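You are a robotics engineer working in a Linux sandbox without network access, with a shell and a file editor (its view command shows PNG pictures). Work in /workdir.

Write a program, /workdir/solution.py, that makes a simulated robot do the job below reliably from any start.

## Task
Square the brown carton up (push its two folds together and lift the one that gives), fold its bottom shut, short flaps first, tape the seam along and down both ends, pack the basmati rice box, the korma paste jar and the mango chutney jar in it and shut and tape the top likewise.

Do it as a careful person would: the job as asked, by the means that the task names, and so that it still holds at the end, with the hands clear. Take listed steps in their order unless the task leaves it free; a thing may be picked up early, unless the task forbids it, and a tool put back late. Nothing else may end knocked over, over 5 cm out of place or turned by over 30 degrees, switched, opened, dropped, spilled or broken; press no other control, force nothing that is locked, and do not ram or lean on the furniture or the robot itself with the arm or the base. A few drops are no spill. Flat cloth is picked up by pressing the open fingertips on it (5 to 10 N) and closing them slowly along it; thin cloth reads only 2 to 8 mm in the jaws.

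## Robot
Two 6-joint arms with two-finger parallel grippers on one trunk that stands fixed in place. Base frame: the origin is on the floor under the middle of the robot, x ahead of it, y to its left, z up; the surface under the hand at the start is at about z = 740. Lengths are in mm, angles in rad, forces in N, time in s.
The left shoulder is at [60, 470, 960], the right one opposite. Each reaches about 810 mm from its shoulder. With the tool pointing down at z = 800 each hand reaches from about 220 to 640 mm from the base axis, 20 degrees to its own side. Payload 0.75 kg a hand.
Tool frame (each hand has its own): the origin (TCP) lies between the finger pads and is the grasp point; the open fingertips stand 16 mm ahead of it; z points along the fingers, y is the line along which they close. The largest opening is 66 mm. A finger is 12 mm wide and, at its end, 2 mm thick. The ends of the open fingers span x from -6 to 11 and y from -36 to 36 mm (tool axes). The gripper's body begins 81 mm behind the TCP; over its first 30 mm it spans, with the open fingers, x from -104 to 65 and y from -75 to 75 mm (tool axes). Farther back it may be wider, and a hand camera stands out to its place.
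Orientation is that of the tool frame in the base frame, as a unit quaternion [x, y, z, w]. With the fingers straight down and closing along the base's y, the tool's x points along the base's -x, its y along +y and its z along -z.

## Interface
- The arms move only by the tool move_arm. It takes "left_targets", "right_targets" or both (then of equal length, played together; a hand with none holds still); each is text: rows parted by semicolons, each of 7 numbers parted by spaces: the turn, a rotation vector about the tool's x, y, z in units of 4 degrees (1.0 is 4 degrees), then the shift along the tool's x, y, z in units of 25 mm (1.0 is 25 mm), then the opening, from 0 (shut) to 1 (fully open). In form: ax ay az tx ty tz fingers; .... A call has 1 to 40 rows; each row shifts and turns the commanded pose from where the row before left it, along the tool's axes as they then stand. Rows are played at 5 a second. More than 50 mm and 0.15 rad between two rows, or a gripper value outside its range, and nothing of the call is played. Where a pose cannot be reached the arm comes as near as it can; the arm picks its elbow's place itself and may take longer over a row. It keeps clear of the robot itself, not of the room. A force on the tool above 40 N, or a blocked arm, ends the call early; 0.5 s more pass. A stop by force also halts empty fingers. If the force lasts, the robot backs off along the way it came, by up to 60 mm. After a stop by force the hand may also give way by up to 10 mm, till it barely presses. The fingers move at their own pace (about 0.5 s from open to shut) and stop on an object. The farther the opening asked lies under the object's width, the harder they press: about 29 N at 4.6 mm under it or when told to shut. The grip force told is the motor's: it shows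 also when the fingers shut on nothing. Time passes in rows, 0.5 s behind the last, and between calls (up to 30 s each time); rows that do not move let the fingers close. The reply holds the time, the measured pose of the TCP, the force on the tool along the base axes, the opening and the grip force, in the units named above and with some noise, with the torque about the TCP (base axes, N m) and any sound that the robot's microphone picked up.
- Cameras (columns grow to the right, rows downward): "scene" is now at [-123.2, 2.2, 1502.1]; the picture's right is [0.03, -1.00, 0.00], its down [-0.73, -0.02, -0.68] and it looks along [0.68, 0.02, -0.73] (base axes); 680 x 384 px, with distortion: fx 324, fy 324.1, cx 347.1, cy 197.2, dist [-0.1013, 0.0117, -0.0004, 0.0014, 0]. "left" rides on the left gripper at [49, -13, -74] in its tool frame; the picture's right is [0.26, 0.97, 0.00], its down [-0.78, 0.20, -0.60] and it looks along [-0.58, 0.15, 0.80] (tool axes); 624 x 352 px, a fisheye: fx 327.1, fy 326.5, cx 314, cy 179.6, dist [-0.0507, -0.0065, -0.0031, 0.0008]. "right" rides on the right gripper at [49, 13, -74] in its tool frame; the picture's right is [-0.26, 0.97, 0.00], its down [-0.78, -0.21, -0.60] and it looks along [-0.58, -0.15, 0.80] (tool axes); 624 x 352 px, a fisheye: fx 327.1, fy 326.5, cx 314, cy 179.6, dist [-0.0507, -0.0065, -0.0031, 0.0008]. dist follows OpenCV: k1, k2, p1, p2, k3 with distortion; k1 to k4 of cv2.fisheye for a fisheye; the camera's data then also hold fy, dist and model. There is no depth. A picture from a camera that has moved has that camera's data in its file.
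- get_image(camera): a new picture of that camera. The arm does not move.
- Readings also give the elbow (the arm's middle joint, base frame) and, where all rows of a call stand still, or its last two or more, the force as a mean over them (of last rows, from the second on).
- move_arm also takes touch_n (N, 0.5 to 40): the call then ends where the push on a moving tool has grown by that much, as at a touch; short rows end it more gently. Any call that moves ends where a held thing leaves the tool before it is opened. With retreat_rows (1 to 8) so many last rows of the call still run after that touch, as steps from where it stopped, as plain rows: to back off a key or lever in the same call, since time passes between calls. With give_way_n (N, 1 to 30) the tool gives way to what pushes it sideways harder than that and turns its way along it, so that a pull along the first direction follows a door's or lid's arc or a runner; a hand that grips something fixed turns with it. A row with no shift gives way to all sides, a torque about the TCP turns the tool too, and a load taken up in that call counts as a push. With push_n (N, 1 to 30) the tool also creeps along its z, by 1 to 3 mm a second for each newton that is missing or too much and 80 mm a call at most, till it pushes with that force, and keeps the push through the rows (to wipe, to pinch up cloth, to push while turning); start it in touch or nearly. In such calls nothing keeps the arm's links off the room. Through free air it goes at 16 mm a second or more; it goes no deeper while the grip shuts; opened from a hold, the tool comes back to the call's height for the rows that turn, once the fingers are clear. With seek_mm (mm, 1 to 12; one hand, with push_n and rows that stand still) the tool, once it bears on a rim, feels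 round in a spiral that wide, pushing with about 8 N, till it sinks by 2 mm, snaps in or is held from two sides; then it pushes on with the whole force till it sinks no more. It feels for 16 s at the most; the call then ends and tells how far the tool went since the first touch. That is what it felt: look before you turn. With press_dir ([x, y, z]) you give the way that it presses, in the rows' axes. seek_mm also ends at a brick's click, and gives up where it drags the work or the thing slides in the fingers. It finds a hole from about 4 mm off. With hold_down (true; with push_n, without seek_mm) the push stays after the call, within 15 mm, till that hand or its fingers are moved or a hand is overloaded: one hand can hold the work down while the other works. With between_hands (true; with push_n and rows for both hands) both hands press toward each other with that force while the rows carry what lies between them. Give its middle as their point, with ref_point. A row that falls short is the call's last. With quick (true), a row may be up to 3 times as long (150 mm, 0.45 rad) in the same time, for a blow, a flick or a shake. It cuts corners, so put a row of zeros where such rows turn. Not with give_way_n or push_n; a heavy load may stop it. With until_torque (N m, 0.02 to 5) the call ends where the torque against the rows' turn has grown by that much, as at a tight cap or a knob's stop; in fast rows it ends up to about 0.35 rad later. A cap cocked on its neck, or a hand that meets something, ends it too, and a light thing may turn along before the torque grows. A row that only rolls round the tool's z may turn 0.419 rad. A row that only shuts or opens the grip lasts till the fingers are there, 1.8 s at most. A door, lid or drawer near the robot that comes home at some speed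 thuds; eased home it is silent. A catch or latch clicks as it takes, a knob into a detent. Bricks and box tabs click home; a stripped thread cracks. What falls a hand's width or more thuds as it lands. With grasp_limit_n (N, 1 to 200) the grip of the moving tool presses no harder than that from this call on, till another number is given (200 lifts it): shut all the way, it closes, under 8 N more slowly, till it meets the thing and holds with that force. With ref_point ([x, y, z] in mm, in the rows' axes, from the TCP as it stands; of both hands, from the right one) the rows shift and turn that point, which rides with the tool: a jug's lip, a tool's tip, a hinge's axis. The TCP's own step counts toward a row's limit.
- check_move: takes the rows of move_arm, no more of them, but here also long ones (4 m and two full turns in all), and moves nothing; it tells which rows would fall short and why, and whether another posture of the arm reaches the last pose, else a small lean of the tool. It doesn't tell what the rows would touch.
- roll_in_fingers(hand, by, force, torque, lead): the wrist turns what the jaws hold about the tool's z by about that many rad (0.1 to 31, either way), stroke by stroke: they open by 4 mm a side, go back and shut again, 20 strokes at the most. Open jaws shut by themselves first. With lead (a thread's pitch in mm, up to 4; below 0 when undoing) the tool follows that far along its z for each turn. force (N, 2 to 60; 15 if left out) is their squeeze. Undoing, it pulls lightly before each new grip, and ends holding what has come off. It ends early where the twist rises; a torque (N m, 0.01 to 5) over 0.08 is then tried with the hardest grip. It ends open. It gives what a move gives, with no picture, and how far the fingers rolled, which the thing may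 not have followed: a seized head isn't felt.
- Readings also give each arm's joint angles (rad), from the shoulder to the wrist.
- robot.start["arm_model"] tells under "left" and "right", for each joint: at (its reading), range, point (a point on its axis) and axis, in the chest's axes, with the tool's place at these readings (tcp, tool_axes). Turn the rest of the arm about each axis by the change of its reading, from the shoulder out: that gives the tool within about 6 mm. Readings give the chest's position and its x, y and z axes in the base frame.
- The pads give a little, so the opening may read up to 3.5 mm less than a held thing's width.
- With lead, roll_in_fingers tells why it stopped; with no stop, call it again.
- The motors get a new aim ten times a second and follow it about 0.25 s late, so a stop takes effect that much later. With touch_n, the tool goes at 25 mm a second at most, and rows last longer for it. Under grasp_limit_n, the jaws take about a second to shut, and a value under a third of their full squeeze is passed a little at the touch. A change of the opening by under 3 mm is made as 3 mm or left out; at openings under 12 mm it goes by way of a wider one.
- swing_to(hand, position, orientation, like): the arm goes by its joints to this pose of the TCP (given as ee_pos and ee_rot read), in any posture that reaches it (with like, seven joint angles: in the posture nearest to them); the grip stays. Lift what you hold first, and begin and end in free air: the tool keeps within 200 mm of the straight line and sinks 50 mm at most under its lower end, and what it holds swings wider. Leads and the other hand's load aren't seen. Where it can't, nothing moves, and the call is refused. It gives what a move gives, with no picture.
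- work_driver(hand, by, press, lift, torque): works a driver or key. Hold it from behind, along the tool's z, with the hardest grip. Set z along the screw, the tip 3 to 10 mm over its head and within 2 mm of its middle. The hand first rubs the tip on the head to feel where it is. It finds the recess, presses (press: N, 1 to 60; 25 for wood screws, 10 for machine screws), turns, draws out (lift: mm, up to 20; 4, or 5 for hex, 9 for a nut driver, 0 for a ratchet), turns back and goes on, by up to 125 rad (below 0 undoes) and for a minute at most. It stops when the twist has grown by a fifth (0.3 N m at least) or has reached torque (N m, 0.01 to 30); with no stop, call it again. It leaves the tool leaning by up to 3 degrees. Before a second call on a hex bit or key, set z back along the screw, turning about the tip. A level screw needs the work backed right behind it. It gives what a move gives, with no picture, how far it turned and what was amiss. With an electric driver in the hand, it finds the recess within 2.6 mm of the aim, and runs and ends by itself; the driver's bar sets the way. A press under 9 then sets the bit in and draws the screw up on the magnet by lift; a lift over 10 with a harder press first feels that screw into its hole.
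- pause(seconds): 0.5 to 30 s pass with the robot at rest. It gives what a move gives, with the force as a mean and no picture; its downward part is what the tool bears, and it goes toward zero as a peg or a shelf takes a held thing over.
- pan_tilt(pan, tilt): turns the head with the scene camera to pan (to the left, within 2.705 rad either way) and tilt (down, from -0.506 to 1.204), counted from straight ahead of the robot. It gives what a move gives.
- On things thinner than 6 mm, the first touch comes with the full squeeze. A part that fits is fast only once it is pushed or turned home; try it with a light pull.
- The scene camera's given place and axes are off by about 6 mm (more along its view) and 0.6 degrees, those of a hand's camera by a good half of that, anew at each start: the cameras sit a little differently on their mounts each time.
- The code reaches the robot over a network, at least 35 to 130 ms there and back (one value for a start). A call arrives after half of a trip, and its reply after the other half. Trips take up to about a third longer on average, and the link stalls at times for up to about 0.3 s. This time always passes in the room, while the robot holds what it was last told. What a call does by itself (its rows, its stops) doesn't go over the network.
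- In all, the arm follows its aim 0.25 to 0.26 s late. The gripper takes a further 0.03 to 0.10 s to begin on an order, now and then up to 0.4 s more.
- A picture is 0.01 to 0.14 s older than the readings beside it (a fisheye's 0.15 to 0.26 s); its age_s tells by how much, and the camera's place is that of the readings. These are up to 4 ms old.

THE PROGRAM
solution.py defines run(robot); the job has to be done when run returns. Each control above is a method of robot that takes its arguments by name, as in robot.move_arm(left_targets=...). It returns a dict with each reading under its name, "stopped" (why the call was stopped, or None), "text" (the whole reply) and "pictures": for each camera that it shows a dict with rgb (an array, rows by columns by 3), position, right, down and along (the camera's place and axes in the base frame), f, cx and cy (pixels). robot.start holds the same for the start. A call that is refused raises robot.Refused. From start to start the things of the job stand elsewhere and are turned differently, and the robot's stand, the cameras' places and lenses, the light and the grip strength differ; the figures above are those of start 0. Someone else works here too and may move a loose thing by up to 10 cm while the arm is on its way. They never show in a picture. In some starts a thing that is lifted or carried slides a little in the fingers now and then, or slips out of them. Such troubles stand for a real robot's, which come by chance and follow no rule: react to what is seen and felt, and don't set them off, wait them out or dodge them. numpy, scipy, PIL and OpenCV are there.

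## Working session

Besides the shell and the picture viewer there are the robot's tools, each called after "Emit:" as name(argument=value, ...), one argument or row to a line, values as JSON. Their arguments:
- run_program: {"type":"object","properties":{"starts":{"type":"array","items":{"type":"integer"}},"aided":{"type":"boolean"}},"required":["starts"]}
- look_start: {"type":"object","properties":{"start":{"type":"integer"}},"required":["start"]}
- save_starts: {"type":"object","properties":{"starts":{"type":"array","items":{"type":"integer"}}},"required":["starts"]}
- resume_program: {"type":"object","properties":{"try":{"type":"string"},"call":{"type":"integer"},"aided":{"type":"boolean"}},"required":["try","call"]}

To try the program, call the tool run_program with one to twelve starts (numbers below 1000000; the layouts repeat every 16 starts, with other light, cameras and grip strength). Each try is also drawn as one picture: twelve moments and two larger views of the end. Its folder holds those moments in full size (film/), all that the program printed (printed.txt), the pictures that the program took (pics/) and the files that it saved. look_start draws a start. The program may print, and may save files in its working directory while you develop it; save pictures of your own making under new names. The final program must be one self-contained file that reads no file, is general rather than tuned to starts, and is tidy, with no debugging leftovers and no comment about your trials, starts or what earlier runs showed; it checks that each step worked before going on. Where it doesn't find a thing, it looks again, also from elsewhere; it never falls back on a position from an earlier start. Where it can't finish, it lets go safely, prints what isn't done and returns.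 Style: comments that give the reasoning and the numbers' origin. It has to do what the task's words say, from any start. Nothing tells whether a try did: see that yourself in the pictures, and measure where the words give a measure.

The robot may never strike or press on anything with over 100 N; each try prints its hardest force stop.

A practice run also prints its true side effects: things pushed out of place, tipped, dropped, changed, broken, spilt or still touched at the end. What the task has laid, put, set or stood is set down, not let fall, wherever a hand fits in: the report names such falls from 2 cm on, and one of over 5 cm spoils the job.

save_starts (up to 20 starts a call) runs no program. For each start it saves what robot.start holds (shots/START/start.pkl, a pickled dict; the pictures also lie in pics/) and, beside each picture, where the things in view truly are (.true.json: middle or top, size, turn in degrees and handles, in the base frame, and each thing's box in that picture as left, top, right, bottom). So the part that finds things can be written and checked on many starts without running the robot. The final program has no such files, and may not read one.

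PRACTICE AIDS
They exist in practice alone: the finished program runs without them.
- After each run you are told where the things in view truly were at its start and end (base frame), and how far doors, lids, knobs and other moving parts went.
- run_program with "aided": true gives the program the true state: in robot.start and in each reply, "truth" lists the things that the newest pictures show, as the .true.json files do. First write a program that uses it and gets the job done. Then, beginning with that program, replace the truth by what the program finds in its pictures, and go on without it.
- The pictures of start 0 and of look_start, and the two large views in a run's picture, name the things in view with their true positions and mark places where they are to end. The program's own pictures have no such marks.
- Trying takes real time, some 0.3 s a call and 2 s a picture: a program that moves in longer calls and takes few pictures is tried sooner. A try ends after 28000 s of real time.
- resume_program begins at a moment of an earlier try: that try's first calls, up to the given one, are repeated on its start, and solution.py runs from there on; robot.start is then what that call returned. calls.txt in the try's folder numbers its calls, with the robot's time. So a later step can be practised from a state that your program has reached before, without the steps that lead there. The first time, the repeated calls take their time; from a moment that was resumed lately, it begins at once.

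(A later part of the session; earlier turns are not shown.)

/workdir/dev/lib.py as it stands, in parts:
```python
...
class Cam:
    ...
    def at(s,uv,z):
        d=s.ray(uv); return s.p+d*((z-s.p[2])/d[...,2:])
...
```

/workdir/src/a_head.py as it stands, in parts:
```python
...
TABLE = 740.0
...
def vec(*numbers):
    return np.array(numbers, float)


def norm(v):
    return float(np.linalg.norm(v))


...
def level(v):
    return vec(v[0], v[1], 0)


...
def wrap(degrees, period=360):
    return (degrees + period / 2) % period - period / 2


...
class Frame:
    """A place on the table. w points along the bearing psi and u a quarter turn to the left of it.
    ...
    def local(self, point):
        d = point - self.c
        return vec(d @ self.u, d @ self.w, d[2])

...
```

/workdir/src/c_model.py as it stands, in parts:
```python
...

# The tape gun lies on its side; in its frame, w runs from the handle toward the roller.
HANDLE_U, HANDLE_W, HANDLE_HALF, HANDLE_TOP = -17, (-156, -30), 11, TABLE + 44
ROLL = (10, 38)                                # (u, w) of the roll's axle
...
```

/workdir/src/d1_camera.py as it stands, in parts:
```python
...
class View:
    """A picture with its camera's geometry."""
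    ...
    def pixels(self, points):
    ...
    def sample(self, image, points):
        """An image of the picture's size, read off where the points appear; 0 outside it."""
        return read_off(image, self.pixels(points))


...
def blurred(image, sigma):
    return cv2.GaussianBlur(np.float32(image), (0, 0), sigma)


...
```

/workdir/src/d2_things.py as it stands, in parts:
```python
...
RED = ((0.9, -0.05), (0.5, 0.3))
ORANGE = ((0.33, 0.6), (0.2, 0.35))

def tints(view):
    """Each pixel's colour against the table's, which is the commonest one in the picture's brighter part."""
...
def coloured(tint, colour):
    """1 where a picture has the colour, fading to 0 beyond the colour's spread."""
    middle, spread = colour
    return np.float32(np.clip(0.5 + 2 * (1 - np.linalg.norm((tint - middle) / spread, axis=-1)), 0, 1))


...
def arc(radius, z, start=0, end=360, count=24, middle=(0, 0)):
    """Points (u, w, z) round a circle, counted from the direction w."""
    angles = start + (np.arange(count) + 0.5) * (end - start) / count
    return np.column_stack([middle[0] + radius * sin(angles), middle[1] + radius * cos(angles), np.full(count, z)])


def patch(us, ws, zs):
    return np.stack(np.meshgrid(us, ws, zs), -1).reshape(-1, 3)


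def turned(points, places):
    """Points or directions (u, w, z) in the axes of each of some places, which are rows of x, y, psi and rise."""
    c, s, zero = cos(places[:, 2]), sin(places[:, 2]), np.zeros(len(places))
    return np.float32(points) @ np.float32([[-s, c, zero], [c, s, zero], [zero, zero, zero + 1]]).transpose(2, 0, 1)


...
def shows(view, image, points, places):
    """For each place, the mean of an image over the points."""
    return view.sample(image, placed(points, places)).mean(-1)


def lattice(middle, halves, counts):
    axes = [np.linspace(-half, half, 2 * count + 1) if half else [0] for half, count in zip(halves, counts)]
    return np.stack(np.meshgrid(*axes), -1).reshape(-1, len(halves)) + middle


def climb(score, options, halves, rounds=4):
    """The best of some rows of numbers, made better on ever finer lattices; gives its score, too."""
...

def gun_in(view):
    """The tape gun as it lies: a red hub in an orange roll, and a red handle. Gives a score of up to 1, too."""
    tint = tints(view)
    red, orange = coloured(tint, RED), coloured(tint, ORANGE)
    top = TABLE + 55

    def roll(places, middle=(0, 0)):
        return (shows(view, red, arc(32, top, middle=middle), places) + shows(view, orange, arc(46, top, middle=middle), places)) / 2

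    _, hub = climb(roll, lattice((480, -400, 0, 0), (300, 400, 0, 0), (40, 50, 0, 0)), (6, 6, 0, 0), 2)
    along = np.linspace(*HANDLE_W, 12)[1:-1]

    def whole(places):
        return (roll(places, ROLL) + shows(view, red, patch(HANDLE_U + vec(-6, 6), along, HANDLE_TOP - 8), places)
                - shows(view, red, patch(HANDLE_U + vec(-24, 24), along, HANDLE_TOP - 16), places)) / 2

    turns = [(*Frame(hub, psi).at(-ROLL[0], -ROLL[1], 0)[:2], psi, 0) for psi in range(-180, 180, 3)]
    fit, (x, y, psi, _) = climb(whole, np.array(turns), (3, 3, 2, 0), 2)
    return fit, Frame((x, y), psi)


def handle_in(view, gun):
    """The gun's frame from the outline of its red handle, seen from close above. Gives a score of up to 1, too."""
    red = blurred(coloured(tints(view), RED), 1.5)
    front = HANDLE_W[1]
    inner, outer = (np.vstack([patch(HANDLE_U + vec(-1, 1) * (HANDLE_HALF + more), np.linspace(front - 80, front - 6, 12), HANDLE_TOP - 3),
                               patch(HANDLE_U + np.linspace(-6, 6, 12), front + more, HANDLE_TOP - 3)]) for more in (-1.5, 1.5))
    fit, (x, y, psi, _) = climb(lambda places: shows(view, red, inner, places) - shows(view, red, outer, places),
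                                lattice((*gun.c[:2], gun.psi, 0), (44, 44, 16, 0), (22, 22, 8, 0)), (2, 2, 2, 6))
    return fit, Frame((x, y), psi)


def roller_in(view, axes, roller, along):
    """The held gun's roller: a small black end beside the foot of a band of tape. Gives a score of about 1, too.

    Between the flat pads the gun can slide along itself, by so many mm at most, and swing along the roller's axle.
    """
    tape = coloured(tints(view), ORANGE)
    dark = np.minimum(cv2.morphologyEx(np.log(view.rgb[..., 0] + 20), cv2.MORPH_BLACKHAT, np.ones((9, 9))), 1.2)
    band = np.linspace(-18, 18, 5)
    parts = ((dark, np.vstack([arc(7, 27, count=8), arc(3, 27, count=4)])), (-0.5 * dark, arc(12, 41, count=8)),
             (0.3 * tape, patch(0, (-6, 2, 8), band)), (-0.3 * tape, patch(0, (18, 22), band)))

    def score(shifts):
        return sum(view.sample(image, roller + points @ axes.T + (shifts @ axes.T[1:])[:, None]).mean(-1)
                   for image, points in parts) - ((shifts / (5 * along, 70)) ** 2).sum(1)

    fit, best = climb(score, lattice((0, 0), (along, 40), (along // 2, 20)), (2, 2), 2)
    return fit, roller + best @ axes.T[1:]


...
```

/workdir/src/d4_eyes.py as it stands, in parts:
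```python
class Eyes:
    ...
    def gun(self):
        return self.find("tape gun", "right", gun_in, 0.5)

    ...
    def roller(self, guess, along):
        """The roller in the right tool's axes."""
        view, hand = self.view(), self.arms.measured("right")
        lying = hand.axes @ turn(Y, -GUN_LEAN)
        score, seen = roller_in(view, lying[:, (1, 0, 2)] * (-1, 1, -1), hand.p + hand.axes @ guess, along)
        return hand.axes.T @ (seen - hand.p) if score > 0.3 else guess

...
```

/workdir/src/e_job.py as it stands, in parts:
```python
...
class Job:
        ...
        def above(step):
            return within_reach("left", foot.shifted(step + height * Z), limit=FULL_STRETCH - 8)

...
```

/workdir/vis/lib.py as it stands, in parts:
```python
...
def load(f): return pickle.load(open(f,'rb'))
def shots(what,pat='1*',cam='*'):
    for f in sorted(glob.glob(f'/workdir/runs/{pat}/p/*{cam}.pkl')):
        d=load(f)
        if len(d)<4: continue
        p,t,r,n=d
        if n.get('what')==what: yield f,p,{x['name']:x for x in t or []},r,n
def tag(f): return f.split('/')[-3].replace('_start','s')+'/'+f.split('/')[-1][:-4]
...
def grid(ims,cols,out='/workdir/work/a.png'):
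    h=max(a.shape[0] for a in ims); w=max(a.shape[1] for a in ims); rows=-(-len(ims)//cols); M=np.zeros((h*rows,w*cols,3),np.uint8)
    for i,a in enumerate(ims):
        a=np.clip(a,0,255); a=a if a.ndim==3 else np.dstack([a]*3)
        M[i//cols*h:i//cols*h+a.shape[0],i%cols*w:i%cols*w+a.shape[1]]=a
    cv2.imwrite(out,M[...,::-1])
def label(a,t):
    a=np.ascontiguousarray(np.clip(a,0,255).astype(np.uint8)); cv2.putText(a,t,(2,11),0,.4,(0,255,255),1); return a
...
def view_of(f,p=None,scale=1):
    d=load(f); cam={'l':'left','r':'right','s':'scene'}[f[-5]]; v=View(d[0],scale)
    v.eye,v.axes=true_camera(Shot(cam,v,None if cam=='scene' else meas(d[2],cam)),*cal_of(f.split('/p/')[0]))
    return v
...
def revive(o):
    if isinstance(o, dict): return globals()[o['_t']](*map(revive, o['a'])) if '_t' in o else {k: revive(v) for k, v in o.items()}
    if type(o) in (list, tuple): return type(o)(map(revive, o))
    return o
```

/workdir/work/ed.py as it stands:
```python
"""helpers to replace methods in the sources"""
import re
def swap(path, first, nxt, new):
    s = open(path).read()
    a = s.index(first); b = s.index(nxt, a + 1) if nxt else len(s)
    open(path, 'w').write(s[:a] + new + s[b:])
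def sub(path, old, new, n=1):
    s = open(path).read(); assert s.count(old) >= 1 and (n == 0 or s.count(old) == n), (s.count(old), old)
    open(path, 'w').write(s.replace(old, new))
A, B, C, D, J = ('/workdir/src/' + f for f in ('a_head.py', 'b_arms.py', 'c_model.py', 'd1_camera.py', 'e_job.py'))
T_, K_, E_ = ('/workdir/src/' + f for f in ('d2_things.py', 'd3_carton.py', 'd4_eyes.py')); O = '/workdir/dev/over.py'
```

Emit:
run_program(
  starts=[119,121,118,117],
  aided=true,
)

```text
start 119: the program ran to its end; ended at 133 s after 90 calls; force stops 0; side effects: none; picture: runs/159_start119/film.png
truly, at the start (base frame, mm): brown carton middle [395.0, -205.0, 742.0], turned -90.0 degrees; basmati rice box middle [560.0, 41.0, 773.0], turned 42.0 degrees; brown carton inside top [350.0, -205.0, 818.0], turned -90.0 degrees; korma paste jar middle [353.0, 42.0, 773.0], turned 1.0 degrees; mango chutney jar middle [447.0, 156.0, 773.0], turned -149.0 degrees; lid middle [353.0, 42.0, 802.0], turned 1.0 degrees; lid middle [447.0, 156.0, 802.0], turned -149.0 degrees; gold star middle [395.0, 245.0, 777.0], turned -90.0 degrees; brown carton left bottom flap middle [310.0, -170.0, 748.0], turned to 0.0 degrees (shut 90.0, open 0.0); brown carton front bottom flap middle [306.0, -205.0, 742.0], turned to 0.0 degrees (shut 90.0, open 0.0); brown carton left wall middle [395.0, -170.0, 748.0], turned to 2.0 degrees (shut 90.0, open 0.0); brown carton back bottom flap middle [306.0, -355.0, 751.0], turned to 0.0 degrees (shut 90.0, open 0.0); brown carton back wall middle [395.0, -355.0, 751.0], turned to 178.0 degrees (shut 90.0, open 0.0); wooden bead middle [330.0, 306.0, 752.0], turned 90.0 degrees; red candle middle [482.0, 273.0,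 773.0], turned 90.0 degrees; brown carton left top flap middle [480.0, -170.0, 748.0], turned to 0.0 degrees (shut 90.0, open 0.0)
truly, at the end (base frame, mm): brown carton middle [383.0, -193.0, 745.0], turned -87.0 degrees; basmati rice box middle [560.0, 41.0, 773.0], turned 42.0 degrees; brown carton inside top [339.0, -198.0, 822.0], turned -87.0 degrees; korma paste jar middle [353.0, 42.0, 773.0], turned 1.0 degrees; mango chutney jar middle [447.0, 156.0, 773.0], turned -149.0 degrees; lid middle [353.0, 42.0, 802.0], turned 1.0 degrees; wooden bead middle [330.0, 430.0, 752.0], turned 90.0 degrees; brown carton left wall middle [381.0, -158.0, 753.0], turned to 2.0 degrees (shut 90.0, open 0.0); brown carton left bottom flap middle [296.0, -163.0, 753.0], turned to -0.4 degrees (shut 90.0, open 0.0); wooden bead middle [330.0, 368.0, 752.0], turned 90.0 degrees; wooden bead middle [392.0, 399.0, 752.0], turned 90.0 degrees; brown carton left top flap middle [466.0, -153.0, 753.0], turned to -1.0 degrees (shut 90.0, open 0.0); lid middle [447.0, 156.0, 802.0], turned -149.0 degrees; brown carton front bottom flap middle [295.0, -198.0, 745.0], turned to 0.5 degrees (shut 90.0, open 0.0); wooden bead middle [392.0, 337.0, 752.0], turned 90.0 degrees; red candle middle [482.0, 408.0, 773.0], turned 90.0 degrees
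truly, parts that move: brown carton left bottom flap turns from 90 (shut) to 0 (open) degrees: 0 at the start, -0.4 to 0 on the way, -0.4 at the end; brown carton front bottom flap turns from 90 (shut) to 0 (open) degrees: 0 at the start, 0 to 0.5 on the way, 0.5 at the end; brown carton left wall turns from 90 (shut) to 0 (open) degrees: 2 at the start, 2 to 2 on the way, 2 at the end; brown carton back bottom flap turns from 90 (shut) to 0 (open) degrees: 0 at the start, -0.4 to 0 on the way, -0.4 at the end; brown carton back wall turns from 90 (shut) to 0 (open) degrees: 178 at the start, 178 to 178 on the way, 178 at the end; brown carton left top flap turns from 90 (shut) to 0 (open) degrees: 0 at the start, -1 to 0 on the way, -1 at the end; brown carton front top flap turns from 90 (shut) to 0 (open) degrees: 0 at the start, 0 to 1.1 on the way, 1.1 at the end; brown carton back top flap turns from 90 (shut) to 0 (open) degrees: 0 at the start, -0.5 to 0 on the way, -0.5 at the end

start 121: the program ran to its end; ended at 193 s after 122 calls; force stops 0; side effects: kit gun on the floor; picture: runs/159_start121/film.png
truly, at the start (base frame, mm): brown carton middle [466.0, -97.0, 742.0], turned -109.0 degrees; basmati rice box middle [588.0, 188.0, 773.0], turned -128.0 degrees; brown carton inside top [424.0, -82.0, 818.0], turned -109.0 degrees; korma paste jar middle [471.0, 199.0, 773.0], turned 116.0 degrees; mango chutney jar middle [387.0, 139.0, 773.0], turned -82.0 degrees; lid middle [471.0, 199.0, 802.0], turned 116.0 degrees; lid middle [387.0, 139.0, 802.0], turned -82.0 degrees; brown carton front bottom flap middle [382.0, -67.0, 742.0], turned to 0.0 degrees (shut 90.0, open 0.0); brown carton left bottom flap middle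 [398.0, -35.0, 748.0], turned to 0.0 degrees (shut 90.0, open 0.0); gold star middle [445.0, 395.0, 777.0], turned -90.0 degrees; brown carton back bottom flap middle [333.0, -209.0, 751.0], turned to 0.0 degrees (shut 90.0, open 0.0); brown carton left wall middle [478.0, -63.0, 748.0], turned to 2.0 degrees (shut 90.0, open 0.0); red candle middle [532.0, 423.0, 773.0], turned 90.0 degrees; brown carton back wall middle [417.0, -238.0, 751.0], turned to 178.0 degrees (shut 90.0, open 0.0); wooden bead middle [380.0, 456.0, 752.0], turned 90.0 degrees; white candle middle [577.0, 423.0, 773.0], turned 90.0 degrees
truly, at the end (base frame, mm): basmati rice box middle [588.0, 188.0, 773.0], turned -128.0 degrees; brown carton inside top [425.0, -78.0, 819.0], turned -110.0 degrees; korma paste jar middle [471.0, 199.0, 773.0], turned 116.0 degrees; mango chutney jar middle [387.0, 139.0, 773.0], turned -82.0 degrees; brown carton left bottom flap middle [399.0, -31.0, 748.0], turned to 0.4 degrees (shut 90.0, open 0.0); brown carton front bottom flap middle [383.0, -63.0, 742.0], turned to -0.0 degrees (shut 90.0, open 0.0); wooden bead middle [380.0, 456.0, 752.0], turned 90.0 degrees; lid middle [387.0, 139.0, 802.0], turned -82.0 degrees; wooden bead middle [380.0, 518.0, 752.0], turned 90.0 degrees; brown carton left wall middle [479.0, -60.0, 748.0], turned to 2.0 degrees (shut 90.0, open 0.0); gold star middle [445.0, 395.0, 777.0], turned -90.0 degrees; wooden bead middle [380.0, 580.0, 752.0], turned 90.0 degrees; brown carton back bottom flap middle [333.0, -204.0, 751.0], turned to 0.3 degrees (shut 90.0, open 0.0); wooden bead middle [442.0, 487.0, 752.0], turned 90.0 degrees; wooden bead middle [442.0, 549.0, 752.0], turned 90.0 degrees; brown carton back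 wall middle [417.0, -234.0, 751.0], turned to 178.0 degrees (shut 90.0, open 0.0)
truly, parts that move: brown carton front bottom flap turns from 90 (shut) to 0 (open) degrees: 0 at the start, 0 to 0 on the way, -0 at the end; brown carton left bottom flap turns from 90 (shut) to 0 (open) degrees: 0 at the start, 0 to 0.4 on the way, 0.4 at the end; brown carton back bottom flap turns from 90 (shut) to 0 (open) degrees: 0 at the start, 0 to 0.3 on the way, 0.3 at the end; brown carton left wall turns from 90 (shut) to 0 (open) degrees: 2 at the start, 2 to 2 on the way, 2 at the end; brown carton back wall turns from 90 (shut) to 0 (open) degrees: 178 at the start, 178 to 178 on the way, 178 at the end; brown carton left top flap turns from 90 (shut) to 0 (open) degrees: 0 at the start, 0 to 0 on the way, 0 at the end; brown carton front top flap turns from 90 (shut) to 0 (open) degrees: 0 at the start, 0 to 0.2 on the way, 0.2 at the end; brown carton back top flap turns from 90 (shut) to 0 (open) degrees: 0 at the start, 0 to 0.3 on the way, 0.3 at the end

start 118: the program ran to its end; ended at 119 s after 67 calls; force stops 0; side effects: none; picture: runs/159_start118/film.png
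truly, at the start (base frame, mm): basmati rice box middle [490.0, -28.0, 773.0], turned -100.0 degrees; brown carton inside top [400.0, -205.0, 818.0], turned -90.0 degrees; korma paste jar middle [604.0, 99.0, 773.0], turned 142.0 degrees; mango chutney jar middle [493.0, 167.0, 773.0], turned 62.0 degrees; red tree stand middle [485.0, 610.0, 855.0], turned -90.0 degrees; brown carton left bottom flap middle [360.0, -170.0, 748.0], turned to 0.0 degrees (shut 90.0, open 0.0); brown carton front bottom flap middle [356.0, -205.0, 742.0], turned to 0.0 degrees (shut 90.0, open 0.0); brown carton left wall middle [445.0, -170.0, 748.0], turned to 2.0 degrees (shut 90.0, open 0.0); wooden bead middle [380.0, 430.0, 752.0], turned 90.0 degrees; brown carton back bottom flap middle [356.0, -355.0, 751.0], turned to 0.0 degrees (shut 90.0, open 0.0); brown carton back wall middle [445.0, -355.0, 751.0], turned to 178.0 degrees (shut 90.0, open 0.0); brown carton left top flap middle [530.0, -170.0, 748.0], turned to 0.0 degrees (shut 90.0, open 0.0); brown carton front top flap middle [534.0, -205.0, 742.0], turned to 0.0 degrees (shut 90.0, open 0.0); wooden bead middle [442.0, 399.0, 752.0], turned 90.0 degrees; brown carton back top flap middle [534.0, -355.0, 751.0], turned to 0.0 degrees (shut 90.0, open 0.0); red candle middle [532.0, 408.0, 773.0], turned 90.0 degrees
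truly, at the end (base frame, mm): brown carton middle [436.0, -200.0, 742.0], turned -106.0 degrees; basmati rice box middle [490.0, -28.0, 773.0], turned -100.0 degrees; brown carton inside top [393.0, -188.0, 818.0], turned -106.0 degrees; korma paste jar middle [604.0, 99.0, 773.0], turned 142.0 degrees; mango chutney jar middle [493.0, 167.0, 773.0], turned 62.0 degrees; wooden bead middle [380.0, 430.0, 752.0], turned 90.0 degrees; wooden bead middle [380.0, 368.0, 752.0], turned 90.0 degrees; brown carton back bottom flap middle [309.0, -320.0, 751.0], turned to 0.2 degrees (shut 90.0, open 0.0); wooden bead middle [442.0, 399.0, 752.0], turned 90.0 degrees; brown carton back wall middle [395.0, -344.0, 751.0], turned to 178.0 degrees (shut 90.0, open 0.0); wooden bead middle [380.0, 306.0, 752.0], turned 90.0 degrees; wooden bead middle [442.0, 337.0, 752.0], turned 90.0 degrees; brown carton back top flap middle [480.0, -369.0, 751.0], turned to 0.4 degrees (shut 90.0, open 0.0); red candle middle [532.0, 408.0, 773.0], turned 90.0 degrees; red tree stand middle [485.0, 610.0, 855.0], turned -90.0 degrees; white candle middle [532.0, 363.0, 773.0], turned 90.0 degrees
truly, parts that move: brown carton left bottom flap turns from 90 (shut) to 0 (open) degrees: 0 at the start, 0 to 0 on the way, 0 at the end; brown carton front bottom flap turns from 90 (shut) to 0 (open) degrees: 0 at the start, 0 to 0 on the way, 0 at the end; brown carton left wall turns from 90 (shut) to 0 (open) degrees: 2 at the start, 2 to 2 on the way, 2 at the end; brown carton back bottom flap turns from 90 (shut) to 0 (open) degrees: 0 at the start, 0 to 0.2 on the way, 0.2 at the end; brown carton back wall turns from 90 (shut) to 0 (open) degrees: 178 at the start, 178 to 178 on the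 way, 178 at the end; brown carton left top flap turns from 90 (shut) to 0 (open) degrees: 0 at the start, 0 to 0 on the way, 0 at the end; brown carton front top flap turns from 90 (shut) to 0 (open) degrees: 0 at the start, 0 to 0.5 on the way, 0.5 at the end; brown carton back top flap turns from 90 (shut) to 0 (open) degrees: 0 at the start, 0 to 0.4 on the way, 0.4 at the end

start 117: the program ran to its end; ended at 193 s after 122 calls; force stops 0; side effects: none; picture: runs/159_start117/film.png
truly, at the start (base frame, mm): brown carton middle [477.0, -84.0, 742.0], turned -108.0 degrees; basmati rice box middle [664.0, 201.0, 773.0], turned -175.0 degrees; brown carton inside top [435.0, -70.0, 818.0], turned -108.0 degrees; korma paste jar middle [383.0, 107.0, 773.0], turned -79.0 degrees; mango chutney jar middle [548.0, 132.0, 773.0], turned 138.0 degrees; brown carton back bottom flap middle [347.0, -200.0, 751.0], turned to 0.0 degrees (shut 90.0, open 0.0); brown carton back wall middle [432.0, -227.0, 751.0], turned to 178.0 degrees (shut 90.0, open 0.0); brown carton front bottom flap middle [393.0, -57.0, 742.0], turned to 0.0 degrees (shut 90.0, open 0.0); brown carton left bottom flap middle [407.0, -25.0, 748.0], turned to 0.0 degrees (shut 90.0, open 0.0); brown carton left wall middle [488.0, -50.0, 748.0], turned to 2.0 degrees (shut 90.0, open 0.0); brown carton back top flap middle [517.0, -253.0, 751.0], turned to 0.0 degrees (shut 90.0, open 0.0); brown carton front top flap middle [562.0, -111.0, 742.0], turned to 0.0 degrees (shut 90.0, open 0.0); brown carton left top flap middle [569.0, -76.0, 748.0], turned to 0.0 degrees (shut 90.0, open 0.0); lid middle [383.0, 107.0, 802.0], turned -79.0 degrees; red tree stand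 middle [535.0, 710.0, 855.0], turned -90.0 degrees; wooden bead middle [430.0, 530.0, 752.0], turned 90.0 degrees
truly, at the end (base frame, mm): basmati rice box middle [664.0, 201.0, 773.0], turned -175.0 degrees; brown carton inside top [438.0, -71.0, 818.0], turned -109.0 degrees; korma paste jar middle [383.0, 107.0, 773.0], turned -79.0 degrees; mango chutney jar middle [548.0, 132.0, 773.0], turned 138.0 degrees; lid middle [383.0, 107.0, 802.0], turned -79.0 degrees; brown carton left bottom flap middle [411.0, -25.0, 748.0], turned to 0.2 degrees (shut 90.0, open 0.0); brown carton front bottom flap middle [396.0, -57.0, 742.0], turned to 0.2 degrees (shut 90.0, open 0.0); wooden bead middle [430.0, 468.0, 752.0], turned 90.0 degrees; brown carton back bottom flap middle [348.0, -199.0, 751.0], turned to 0.0 degrees (shut 90.0, open 0.0); brown carton left wall middle [491.0, -52.0, 748.0], turned to 2.0 degrees (shut 90.0, open 0.0); wooden bead middle [430.0, 406.0, 752.0], turned 90.0 degrees; wooden bead middle [430.0, 530.0, 752.0], turned 90.0 degrees; brown carton back wall middle [432.0, -227.0, 751.0], turned to 178.0 degrees (shut 90.0, open 0.0); wooden bead middle [492.0, 437.0, 752.0], turned 90.0 degrees; wooden bead middle [492.0, 499.0, 752.0], turned 90.0 degrees; gold star middle [495.0, 345.0, 777.0], turned -90.0 degrees
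truly, parts that move: brown carton back bottom flap turns from 90 (shut) to 0 (open) degrees: 0 at the start, 0 to 0 on the way, 0 at the end; brown carton back wall turns from 90 (shut) to 0 (open) degrees: 178 at the start, 178 to 178 on the way, 178 at the end; brown carton front bottom flap turns from 90 (shut) to 0 (open) degrees: 0 at the start, 0 to 0.2 on the way, 0.2 at the end; brown carton left bottom flap turns from 90 (shut) to 0 (open) degrees: 0 at the start, 0 to 0.2 on the way, 0.2 at the end; brown carton left wall turns from 90 (shut) to 0 (open) degrees: 2 at the start, 2 to 2 on the way, 2 at the end; brown carton back top flap turns from 90 (shut) to 0 (open) degrees: 0 at the start, 0 to 0.1 on the way, 0.1 at the end; brown carton front top flap turns from 90 (shut) to 0 (open) degrees: 0 at the start, 0 to 0 on the way, 0 at the end; brown carton left top flap turns from 90 (shut) to 0 (open) degrees: 0 at the start, 0 to 0 on the way, 0 at the end
```

```bash
cd /workdir && for d in runs/159_*; do echo $d; grep -E "DROP|!!|== en" $d/log.txt | cut -c1-150; done
```

```text
runs/159_start117
DROP 0.2 [533.0, -517.0, 769.0] 75.0 [[526.0, -612.0, 769.0]] 0 True
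DROP 0.4 [543.0, -530.0, 767.0] 50.0 [[470.0, -590.0, 761.0]] 176 True
!! [93] the tape gun is nowhere to be seen :: gun:1176 < tidy_gun:1999
!! [107] the tape gun is nowhere to be seen :: gun:1176 < tidy_gun:1999
!! END [121] GiveUp('patience') :: count:2378
runs/159_start118
DROP 0.55 [604.0, -438.0, 769.0] 104.0 [[643.0, -524.0, 769.0]] 0 False
!! [54] a pose is out of reach :: swing:327 < take_gun:1966 < tidy_gun:2004
!! [60] a pose is out of reach :: swing:327 < take_gun:1966 < tidy_gun:2004
!! END [66] GiveUp('patience') :: count:2378
runs/159_start119
DROP 0.4 [438.0, -560.0, 767.0] 71.0 [[391.0, -643.0, 761.0]] 176 True
!! [61] the tape gun is nowhere to be seen :: gun:1176 < tidy_gun:1999
!! [75] the tape gun is nowhere to be seen :: gun:1176 < tidy_gun:1999
!! END [89] GiveUp('patience') :: count:2378
runs/159_start121
DROP 0.1 [439.0, -379.0, 774.0] -10.0 [[344.0, -379.0, 771.0]] 7 True
DROP 0.02 [443.0, -455.0, 962.0] 17.0 [[359.0, -499.0, 963.0]] 2 False
!! [93] the tape gun is nowhere to be seen :: gun:1176 < tidy_gun:1999
!! [107] the tape gun is nowhere to be seen :: gun:1176 < tidy_gun:1999
!! END [121] GiveUp('patience') :: count:2378
```

```bash
cd /workdir && cat > vis/g1.py <<'E'
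exec(open('/workdir/vis/lib.py').read())
ims=[]
for f,p,T,r,n in shots('dropped','159*'):
    t=T.get('red tape gun')
    if not t or t.get('tilt',0)<90: continue
    v=view_of(f); g=Frame(t['centre'],t['yaw']); print(tag(f),t)
    # rectified top view at z=TABLE+50, 1.5 px/mm, w to the right, u up
    w,u=np.meshgrid(np.arange(-190,190,1/1.5),np.arange(100,-100,-1/1.5))
    P=g.c+u[...,None]*g.u+w[...,None]*g.w+(TABLE+50)*Z
    a=np.uint8(v.sample(v.rgb,P)).copy()
    for k in range(-150,200,50):
        for j in (-50,0,50): cv2.circle(a,(int((k+190)*1.5),int((100-j)*1.5)),1,(0,255,0),-1)
    ims.append(label(a,tag(f)))
grid(ims,2)
E
python3 vis/g1.py
```

```text
159s117/083s {'name': 'red tape gun', 'centre': [543.0, -530.0, 767.0], 'size': [307.0, 125.0, 58.0], 'yaw': 50.0, 'tilt': 176, 'foot_top_z': [727.0, 808.0], 'handles': [[470.0, -590.0, 761.0]]}
159s117/084r {'name': 'red tape gun', 'centre': [543.0, -530.0, 767.0], 'size': [307.0, 125.0, 58.0], 'yaw': 50.0, 'tilt': 176, 'foot_top_z': [727.0, 808.0], 'handles': [[470.0, -590.0, 761.0]]}
159s119/051s {'name': 'red tape gun', 'centre': [438.0, -560.0, 767.0], 'size': [307.0, 125.0, 58.0], 'yaw': 71.0, 'tilt': 176, 'foot_top_z': [728.0, 807.0], 'handles': [[391.0, -643.0, 761.0]]}
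159s119/052r {'name': 'red tape gun', 'centre': [438.0, -560.0, 767.0], 'size': [307.0, 125.0, 58.0], 'yaw': 71.0, 'tilt': 176, 'foot_top_z': [728.0, 807.0], 'handles': [[391.0, -643.0, 761.0]]}
```

View /workdir/work/a.png

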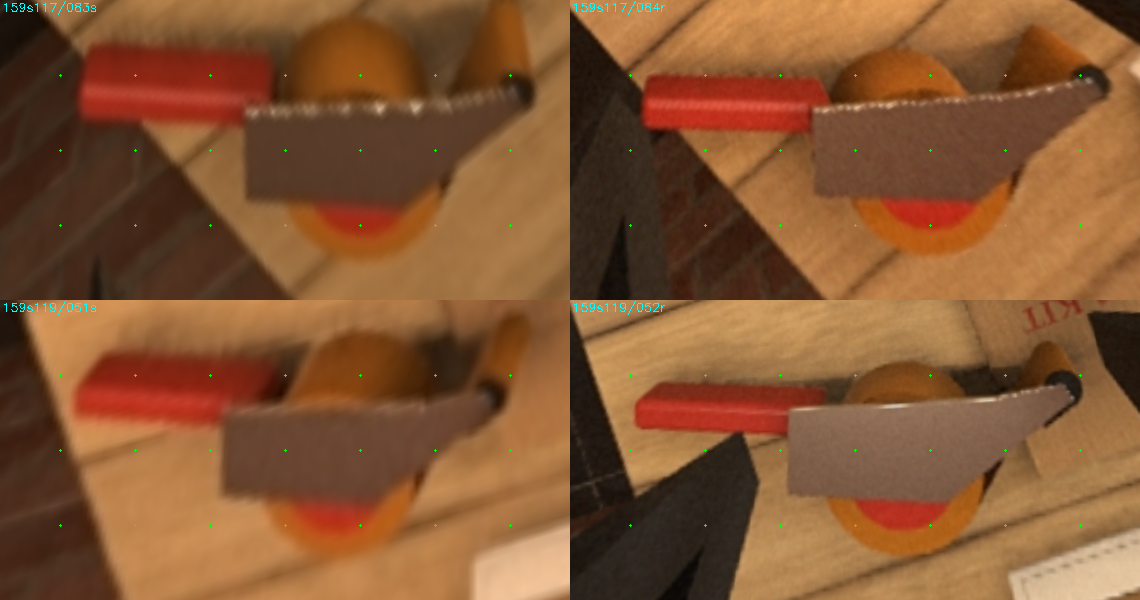

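```bash
cd /workdir && cat > work/e1.py <<'E'
exec(open('/workdir/work/ed.py').read())
sub(C,'''# The tape gun lies on its side; in its frame, w runs from the handle toward the roller.
''','''
class Gun(Frame):
    """The tape gun on its side, w running from the handle toward the roller. Flipped, with its side plate up, it is mirrored."""

    def __init__(self, centre, psi, flipped=False):
        super().__init__(centre, psi)
        self.flipped, self.u = flipped, -self.u if flipped else self.u


''')
swap(T_,'def gun_in(view):','def roller_in(','''def gun_in(view):
    """The tape gun as it lies: a red handle, and a red hub in an orange roll. Gives a score of up to 1, too."""
    tint = tints(view)
    red, orange = coloured(tint, RED), coloured(tint, ORANGE)
    along = np.linspace(*HANDLE_W, 12)[1:-1]
    handle = [(red, patch(HANDLE_U + vec(-6, 6), along, HANDLE_TOP - 8)), (-red, patch(HANDLE_U + vec(-24, 24), along, HANDLE_TOP - 16))]

    def roll(*span):
        return [(red / 2, arc(32, TABLE + 55, *span, middle=ROLL)), (orange / 2, arc(46, TABLE + 55, *span, middle=ROLL))]

    spots = lattice((480, -400, 0, 0), (330, 400, 0, 0), (47, 57, 0, 0))
    reddest = spots[np.argsort(-shows(view, red, arc(5, HANDLE_TOP - 8, count=4), spots))[:300]]
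    handles = np.vstack([reddest + (0, 0, psi, 0) for psi in range(-180, 180, 5)])

    def fit(flipped):
        mirror = vec(-1 if flipped else 1, 1, 1)
        # The side plate leaves a quarter of the roll in sight, and hides the hub's middle.
        parts = handle + (roll(45, 135) + [(-red, arc(14, TABLE + 55, middle=ROLL))] if flipped else roll(0, 360))
        places = handles.copy()
        places[:, :2] -= turned([vec(HANDLE_U, along.mean(), 0) * mirror], handles)[:, 0, :2]
        score, (x, y, psi, _) = climb(lambda at: sum(shows(view, image, points * mirror, at) for image, points in parts) / 2,
                                      places, (4, 4, 3, 0), 3)
        return score, Gun((x, y), psi, flipped)

    return max(fit(False), fit(True), key=lambda found: found[0])


def handle_in(view, gun):
    """The gun's frame from the outline of its red handle, seen from close above. Gives a score of up to 1, too."""
    red = blurred(coloured(tints(view), GLOSSY_RED), 1.5)
    # Flipped, the handle droops by 6 mm and the side plate covers 10 mm of it.
    front, top, mirror = (HANDLE_W[1] - 10, HANDLE_TOP - 9, (-1, 1, 1)) if gun.flipped else (HANDLE_W[1], HANDLE_TOP - 3, 1)
    inner, outer = (np.vstack([patch(HANDLE_U + vec(-1, 1) * (HANDLE_HALF + more), np.linspace(front - 80, front - 6, 12), top),
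                               patch(HANDLE_U + np.linspace(-6, 6, 12), front + more, top)]) * mirror for more in (-1.5, 1.5))
    fit, (x, y, psi, _) = climb(lambda places: shows(view, red, inner, places) - shows(view, red, outer, places),
                                lattice((*gun.c[:2], gun.psi, 0), (44, 44, 16, 0), (22, 22, 8, 0)), (2, 2, 2, 6))
    return fit, Gun((x, y), psi, gun.flipped)


''')
sub(T_,'''ORANGE = (''','''GLOSSY_RED = ((0.8, -0.14), (0.6, 0.39))       # seen from above, red plastic pales where it mirrors a lamp
ORANGE = (''')
E
python3 work/e1.py; sed -n 20,45p src/c_model.py
cat > vis/g2.py <<'E'
exec(open('/workdir/vis/lib.py').read())
old={}; 
for f in sorted(glob.glob('/workdir/bak/src158/[a-d]*.py')): exec(open(f).read(),old)
R=[]; seen=Counter()
for what in ('gun','dropped'):
  for f,p,T,r,n in shots(what,'1[4-9]?_*','[sr]'):
    t=T.get('red tape gun'); run=f.split('/p/')[0]
    if not t: continue
    key=(run,f[-5],round(t['yaw']/15),t.get('tilt',0)>90); seen[key]+=1
    if seen[key]>1: continue
    v=view_of(f,scale=1 if f[-5]=='s' else .5); t0=time.time(); s,g=gun_in(v); dt=time.time()-t0; so,go=old['gun_in'](v)
    R.append((tag(f),s,so,norm(g.c-level(t['centre'])),norm(go.c-level(t['centre'])),wrap(g.psi-t['yaw']),g.flipped,t.get('tilt',0)>90,dt))
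A=np.array([r[1:] for r in R],float); ok=A[:,6]==0
print(len(R),'median',np.round(np.median(A[ok],0),2).tolist())
for r in R:
    if r[1]<.6 or r[3]>20 or abs(r[5])>7 or r[6] or r[7]: print(r[0],*['%.2f'%x for x in r[1:]])
E
python3 vis/g2.py
```

```text
    """


Good = namedtuple("Good", "p yaw")
RICE, KORMA, MANGO = "rice box", "korma jar", "mango jar"
GOODS = (RICE, KORMA, MANGO)
RICE_HALF, JAR_RADIUS, LID_RADIUS = (52.5, 23), 27, 22
GOOD_TOP, LYING_HALF = TABLE + 66, 33          # all three are equally high


def discs(name, middle, yaw):
    """Middles of the jar-sized discs that cover a thing: the rice box counts as three in a row."""
    return [middle + along * heading(yaw) for along in ((-32, 0, 32) if name == RICE else (0,))]



class Gun(Frame):
    """The tape gun on its side, w running from the handle toward the roller. Flipped, with its side plate up, it is mirrored."""

    def __init__(self, centre, psi, flipped=False):
        super().__init__(centre, psi)
        self.flipped, self.u = flipped, -self.u if flipped else self.u


HANDLE_U, HANDLE_W, HANDLE_HALF, HANDLE_TOP = -17, (-156, -30), 11, TABLE + 44
ROLL = (10, 38)                                # (u, w) of the roll's axle
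77 median [0.83, 0.83, 4.96, 4.32, 0.38, 0.0, 0.0, 0.37]
148s79/525s 0.67 0.67 4.25 4.42 -8.25 0.00 0.00 0.33
159s117/085s 0.76 0.27 16.55 45.06 -7.25 1.00 1.00 0.37
159s117/087r 0.98 0.36 11.17 7.84 0.00 1.00 1.00 0.36
159s119/053s 0.88 0.30 1.99 2.71 -0.62 1.00 1.00 0.36
159s119/055r 0.97 0.40 4.07 3.70 -1.38 1.00 1.00 0.39
```

```bash
cd /workdir && python3 - <<'E'
exec(open('/workdir/work/ed.py').read())
sub(C,'''


class Gun(Frame):''','''

class Gun(Frame):''')
E
cat >> vis/lib.py <<'E'
def png_view(f,scale=1):
    import json
    p=json.load(open(f[:-4]+'.json')); p['rgb']=cv2.imread(f)[...,::-1]; return View(p,scale)
E
cat > vis/g3.py <<'E'
exec(open('/workdir/vis/lib.py').read())
old={}; 
for f in sorted(glob.glob('/workdir/bak/src158/[a-d]*.py')): exec(open(f).read(),old)
R=[]; seen=Counter()
for f,p,T,r,n in shots('gun hover','1[3-9]?_*','r'):
    g=revive(n['args'])[0]; key=(f.split('/p/')[0].split('start')[1],round(g.psi/20)); seen[key]+=1
    if seen[key]>1: continue
    v=view_of(f); s,h=handle_in(v,Gun(g.c,g.psi)); so,ho=old['handle_in'](v,g)
    R.append((tag(f),s,so,*ho.local(h.at(HANDLE_U,-50,0))[:2]-(HANDLE_U,-50),h.psi-ho.psi))
A=np.array([r[1:] for r in R],float); print(len(R)); print(np.round(np.percentile(A,[0,10,50,90,100],axis=0),2).tolist())
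for r in R:
    if min(r[1:3])<.8 or max(map(abs,r[3:]))>4: print(r[0],*['%.2f'%x for x in r[1:]])
g=gun_in(png_view('/workdir/runs/158_start119/pics/489_scene.png'))[1]; v=png_view('/workdir/runs/158_start119/pics/492_right.png')
print(handle_in(v,g)[0],old['handle_in'](v,g)[0])
s,g=gun_in(png_view('/workdir/runs/158_start121/pics/653_scene.png')); print(s,g.c,g.psi,g.flipped)
E
python3 vis/g3.py
```

```text
71
[[0.66, 0.77, -1.72, -3.49, -0.75], [0.87, 0.9, -0.82, -1.7, -0.38], [0.9, 0.93, -0.48, -1.06, -0.12], [0.93, 0.95, -0.13, 0.37, 0.12], [0.94, 0.96, 0.56, 8.14, 0.38]]
151s76/183r 0.90 0.95 -0.82 6.55 -0.25
151s76/265r 0.83 0.94 -1.43 8.14 -0.50
157s112/517r 0.66 0.77 -0.16 0.37 -0.75
159s117/056r 0.72 0.78 0.56 -1.21 -0.50
159s121/056r 0.70 0.82 0.21 0.45 -0.12
0.6276493 0.65731764
0.8916571 [ 417.4 -494.4    0. ] 100.375 True
```

```bash
cd /workdir && cat > vis/g4.py <<'E'
exec(open('/workdir/vis/lib.py').read())
ims=[]
def show(v,g,name):
    s,h=handle_in(v,g); a=np.uint8(v.rgb).copy()
    P=np.vstack([patch(HANDLE_U+vec(-1,1)*HANDLE_HALF,np.linspace(-110,-36,12),HANDLE_TOP-3),patch(HANDLE_U+np.linspace(-6,6,8),HANDLE_W[1],HANDLE_TOP-3)])
    for x,y in np.int32(v.pixels(np.array([h.at(*q) for q in P]))): cv2.circle(a,(x,y),2,(0,255,255),-1)
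    ims.append(label(a[:,200:480],name+' %.2f'%s)); ims.append(255*coloured(tints(v),RED)[:,200:480])
for f,p,T,r,n in shots('gun hover','15[79]_*','r'):
    if tag(f) in ('157s112/517r',): g=revive(n['args'])[0]; show(view_of(f),Gun(g.c,g.psi),tag(f))
g=gun_in(png_view('/workdir/runs/158_start119/pics/489_scene.png'))[1]; show(png_view('/workdir/runs/158_start119/pics/492_right.png'),g,'119')
grid(ims,4)
E
python3 vis/g4.py
```

```text
(no output)
```

View /workdir/work/a.png

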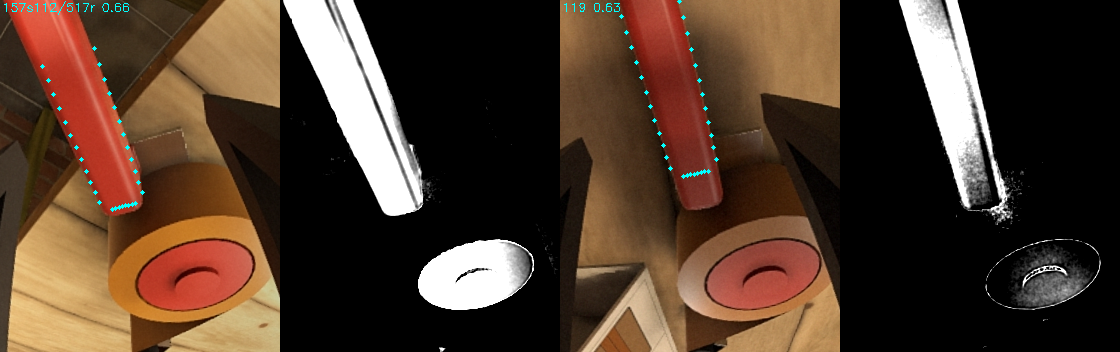

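```bash
cd /workdir && python3 - <<'E'
exec(open('/workdir/work/ed.py').read())
sub(T_,'''GLOSSY_RED = ((0.8, -0.14), (0.6, 0.39))       # seen from above, red plastic pales where it mirrors a lamp
''','')
sub(T_,'''    red = blurred(coloured(tints(view), GLOSSY_RED), 1.5)
''','''    # The two tints' difference tells the handle, even where it pales under a lamp, from the roll's shaded side behind it.
    red = blurred(np.clip(0.5 + 4 * (tints(view) @ (1, -1) - 0.55), 0, 1), 1.5)
''')
E
python3 vis/g3.py; sed -i 's/(1, -1) - 0.55)/(1, -1) - 0.48)/' src/d2_things.py; python3 vis/g3.py
```

```text
71
[[0.8, 0.77, -0.99, -1.66, -0.38], [0.94, 0.9, -0.1, 0.48, -0.25], [0.96, 0.93, 0.21, 1.22, -0.12], [0.96, 0.95, 0.43, 1.74, 0.12], [0.97, 0.96, 0.74, 4.76, 0.62]]
157s112/517r 0.80 0.77 -0.37 1.29 0.62
159s117/056r 0.86 0.78 -0.99 4.76 0.00
0.7584158 0.65731764
0.8916571 [ 417.4 -494.4    0. ] 100.375 True
71
[[0.77, 0.77, -0.2, -1.01, -0.38], [0.94, 0.9, -0.14, 0.11, -0.25], [0.96, 0.93, 0.07, 0.72, -0.12], [0.97, 0.95, 0.27, 1.24, 0.12], [0.97, 0.96, 0.53, 5.48, 0.5]]
151s76/183r 0.84 0.95 -0.16 5.48 -0.25
157s112/517r 0.79 0.77 -0.09 0.87 0.38
159s117/056r 0.85 0.78 -0.05 1.31 0.12
159s121/056r 0.77 0.82 -0.08 2.59 0.12
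0.75010556 0.65731764
0.8916571 [ 417.4 -494.4    0. ] 100.375 True
```

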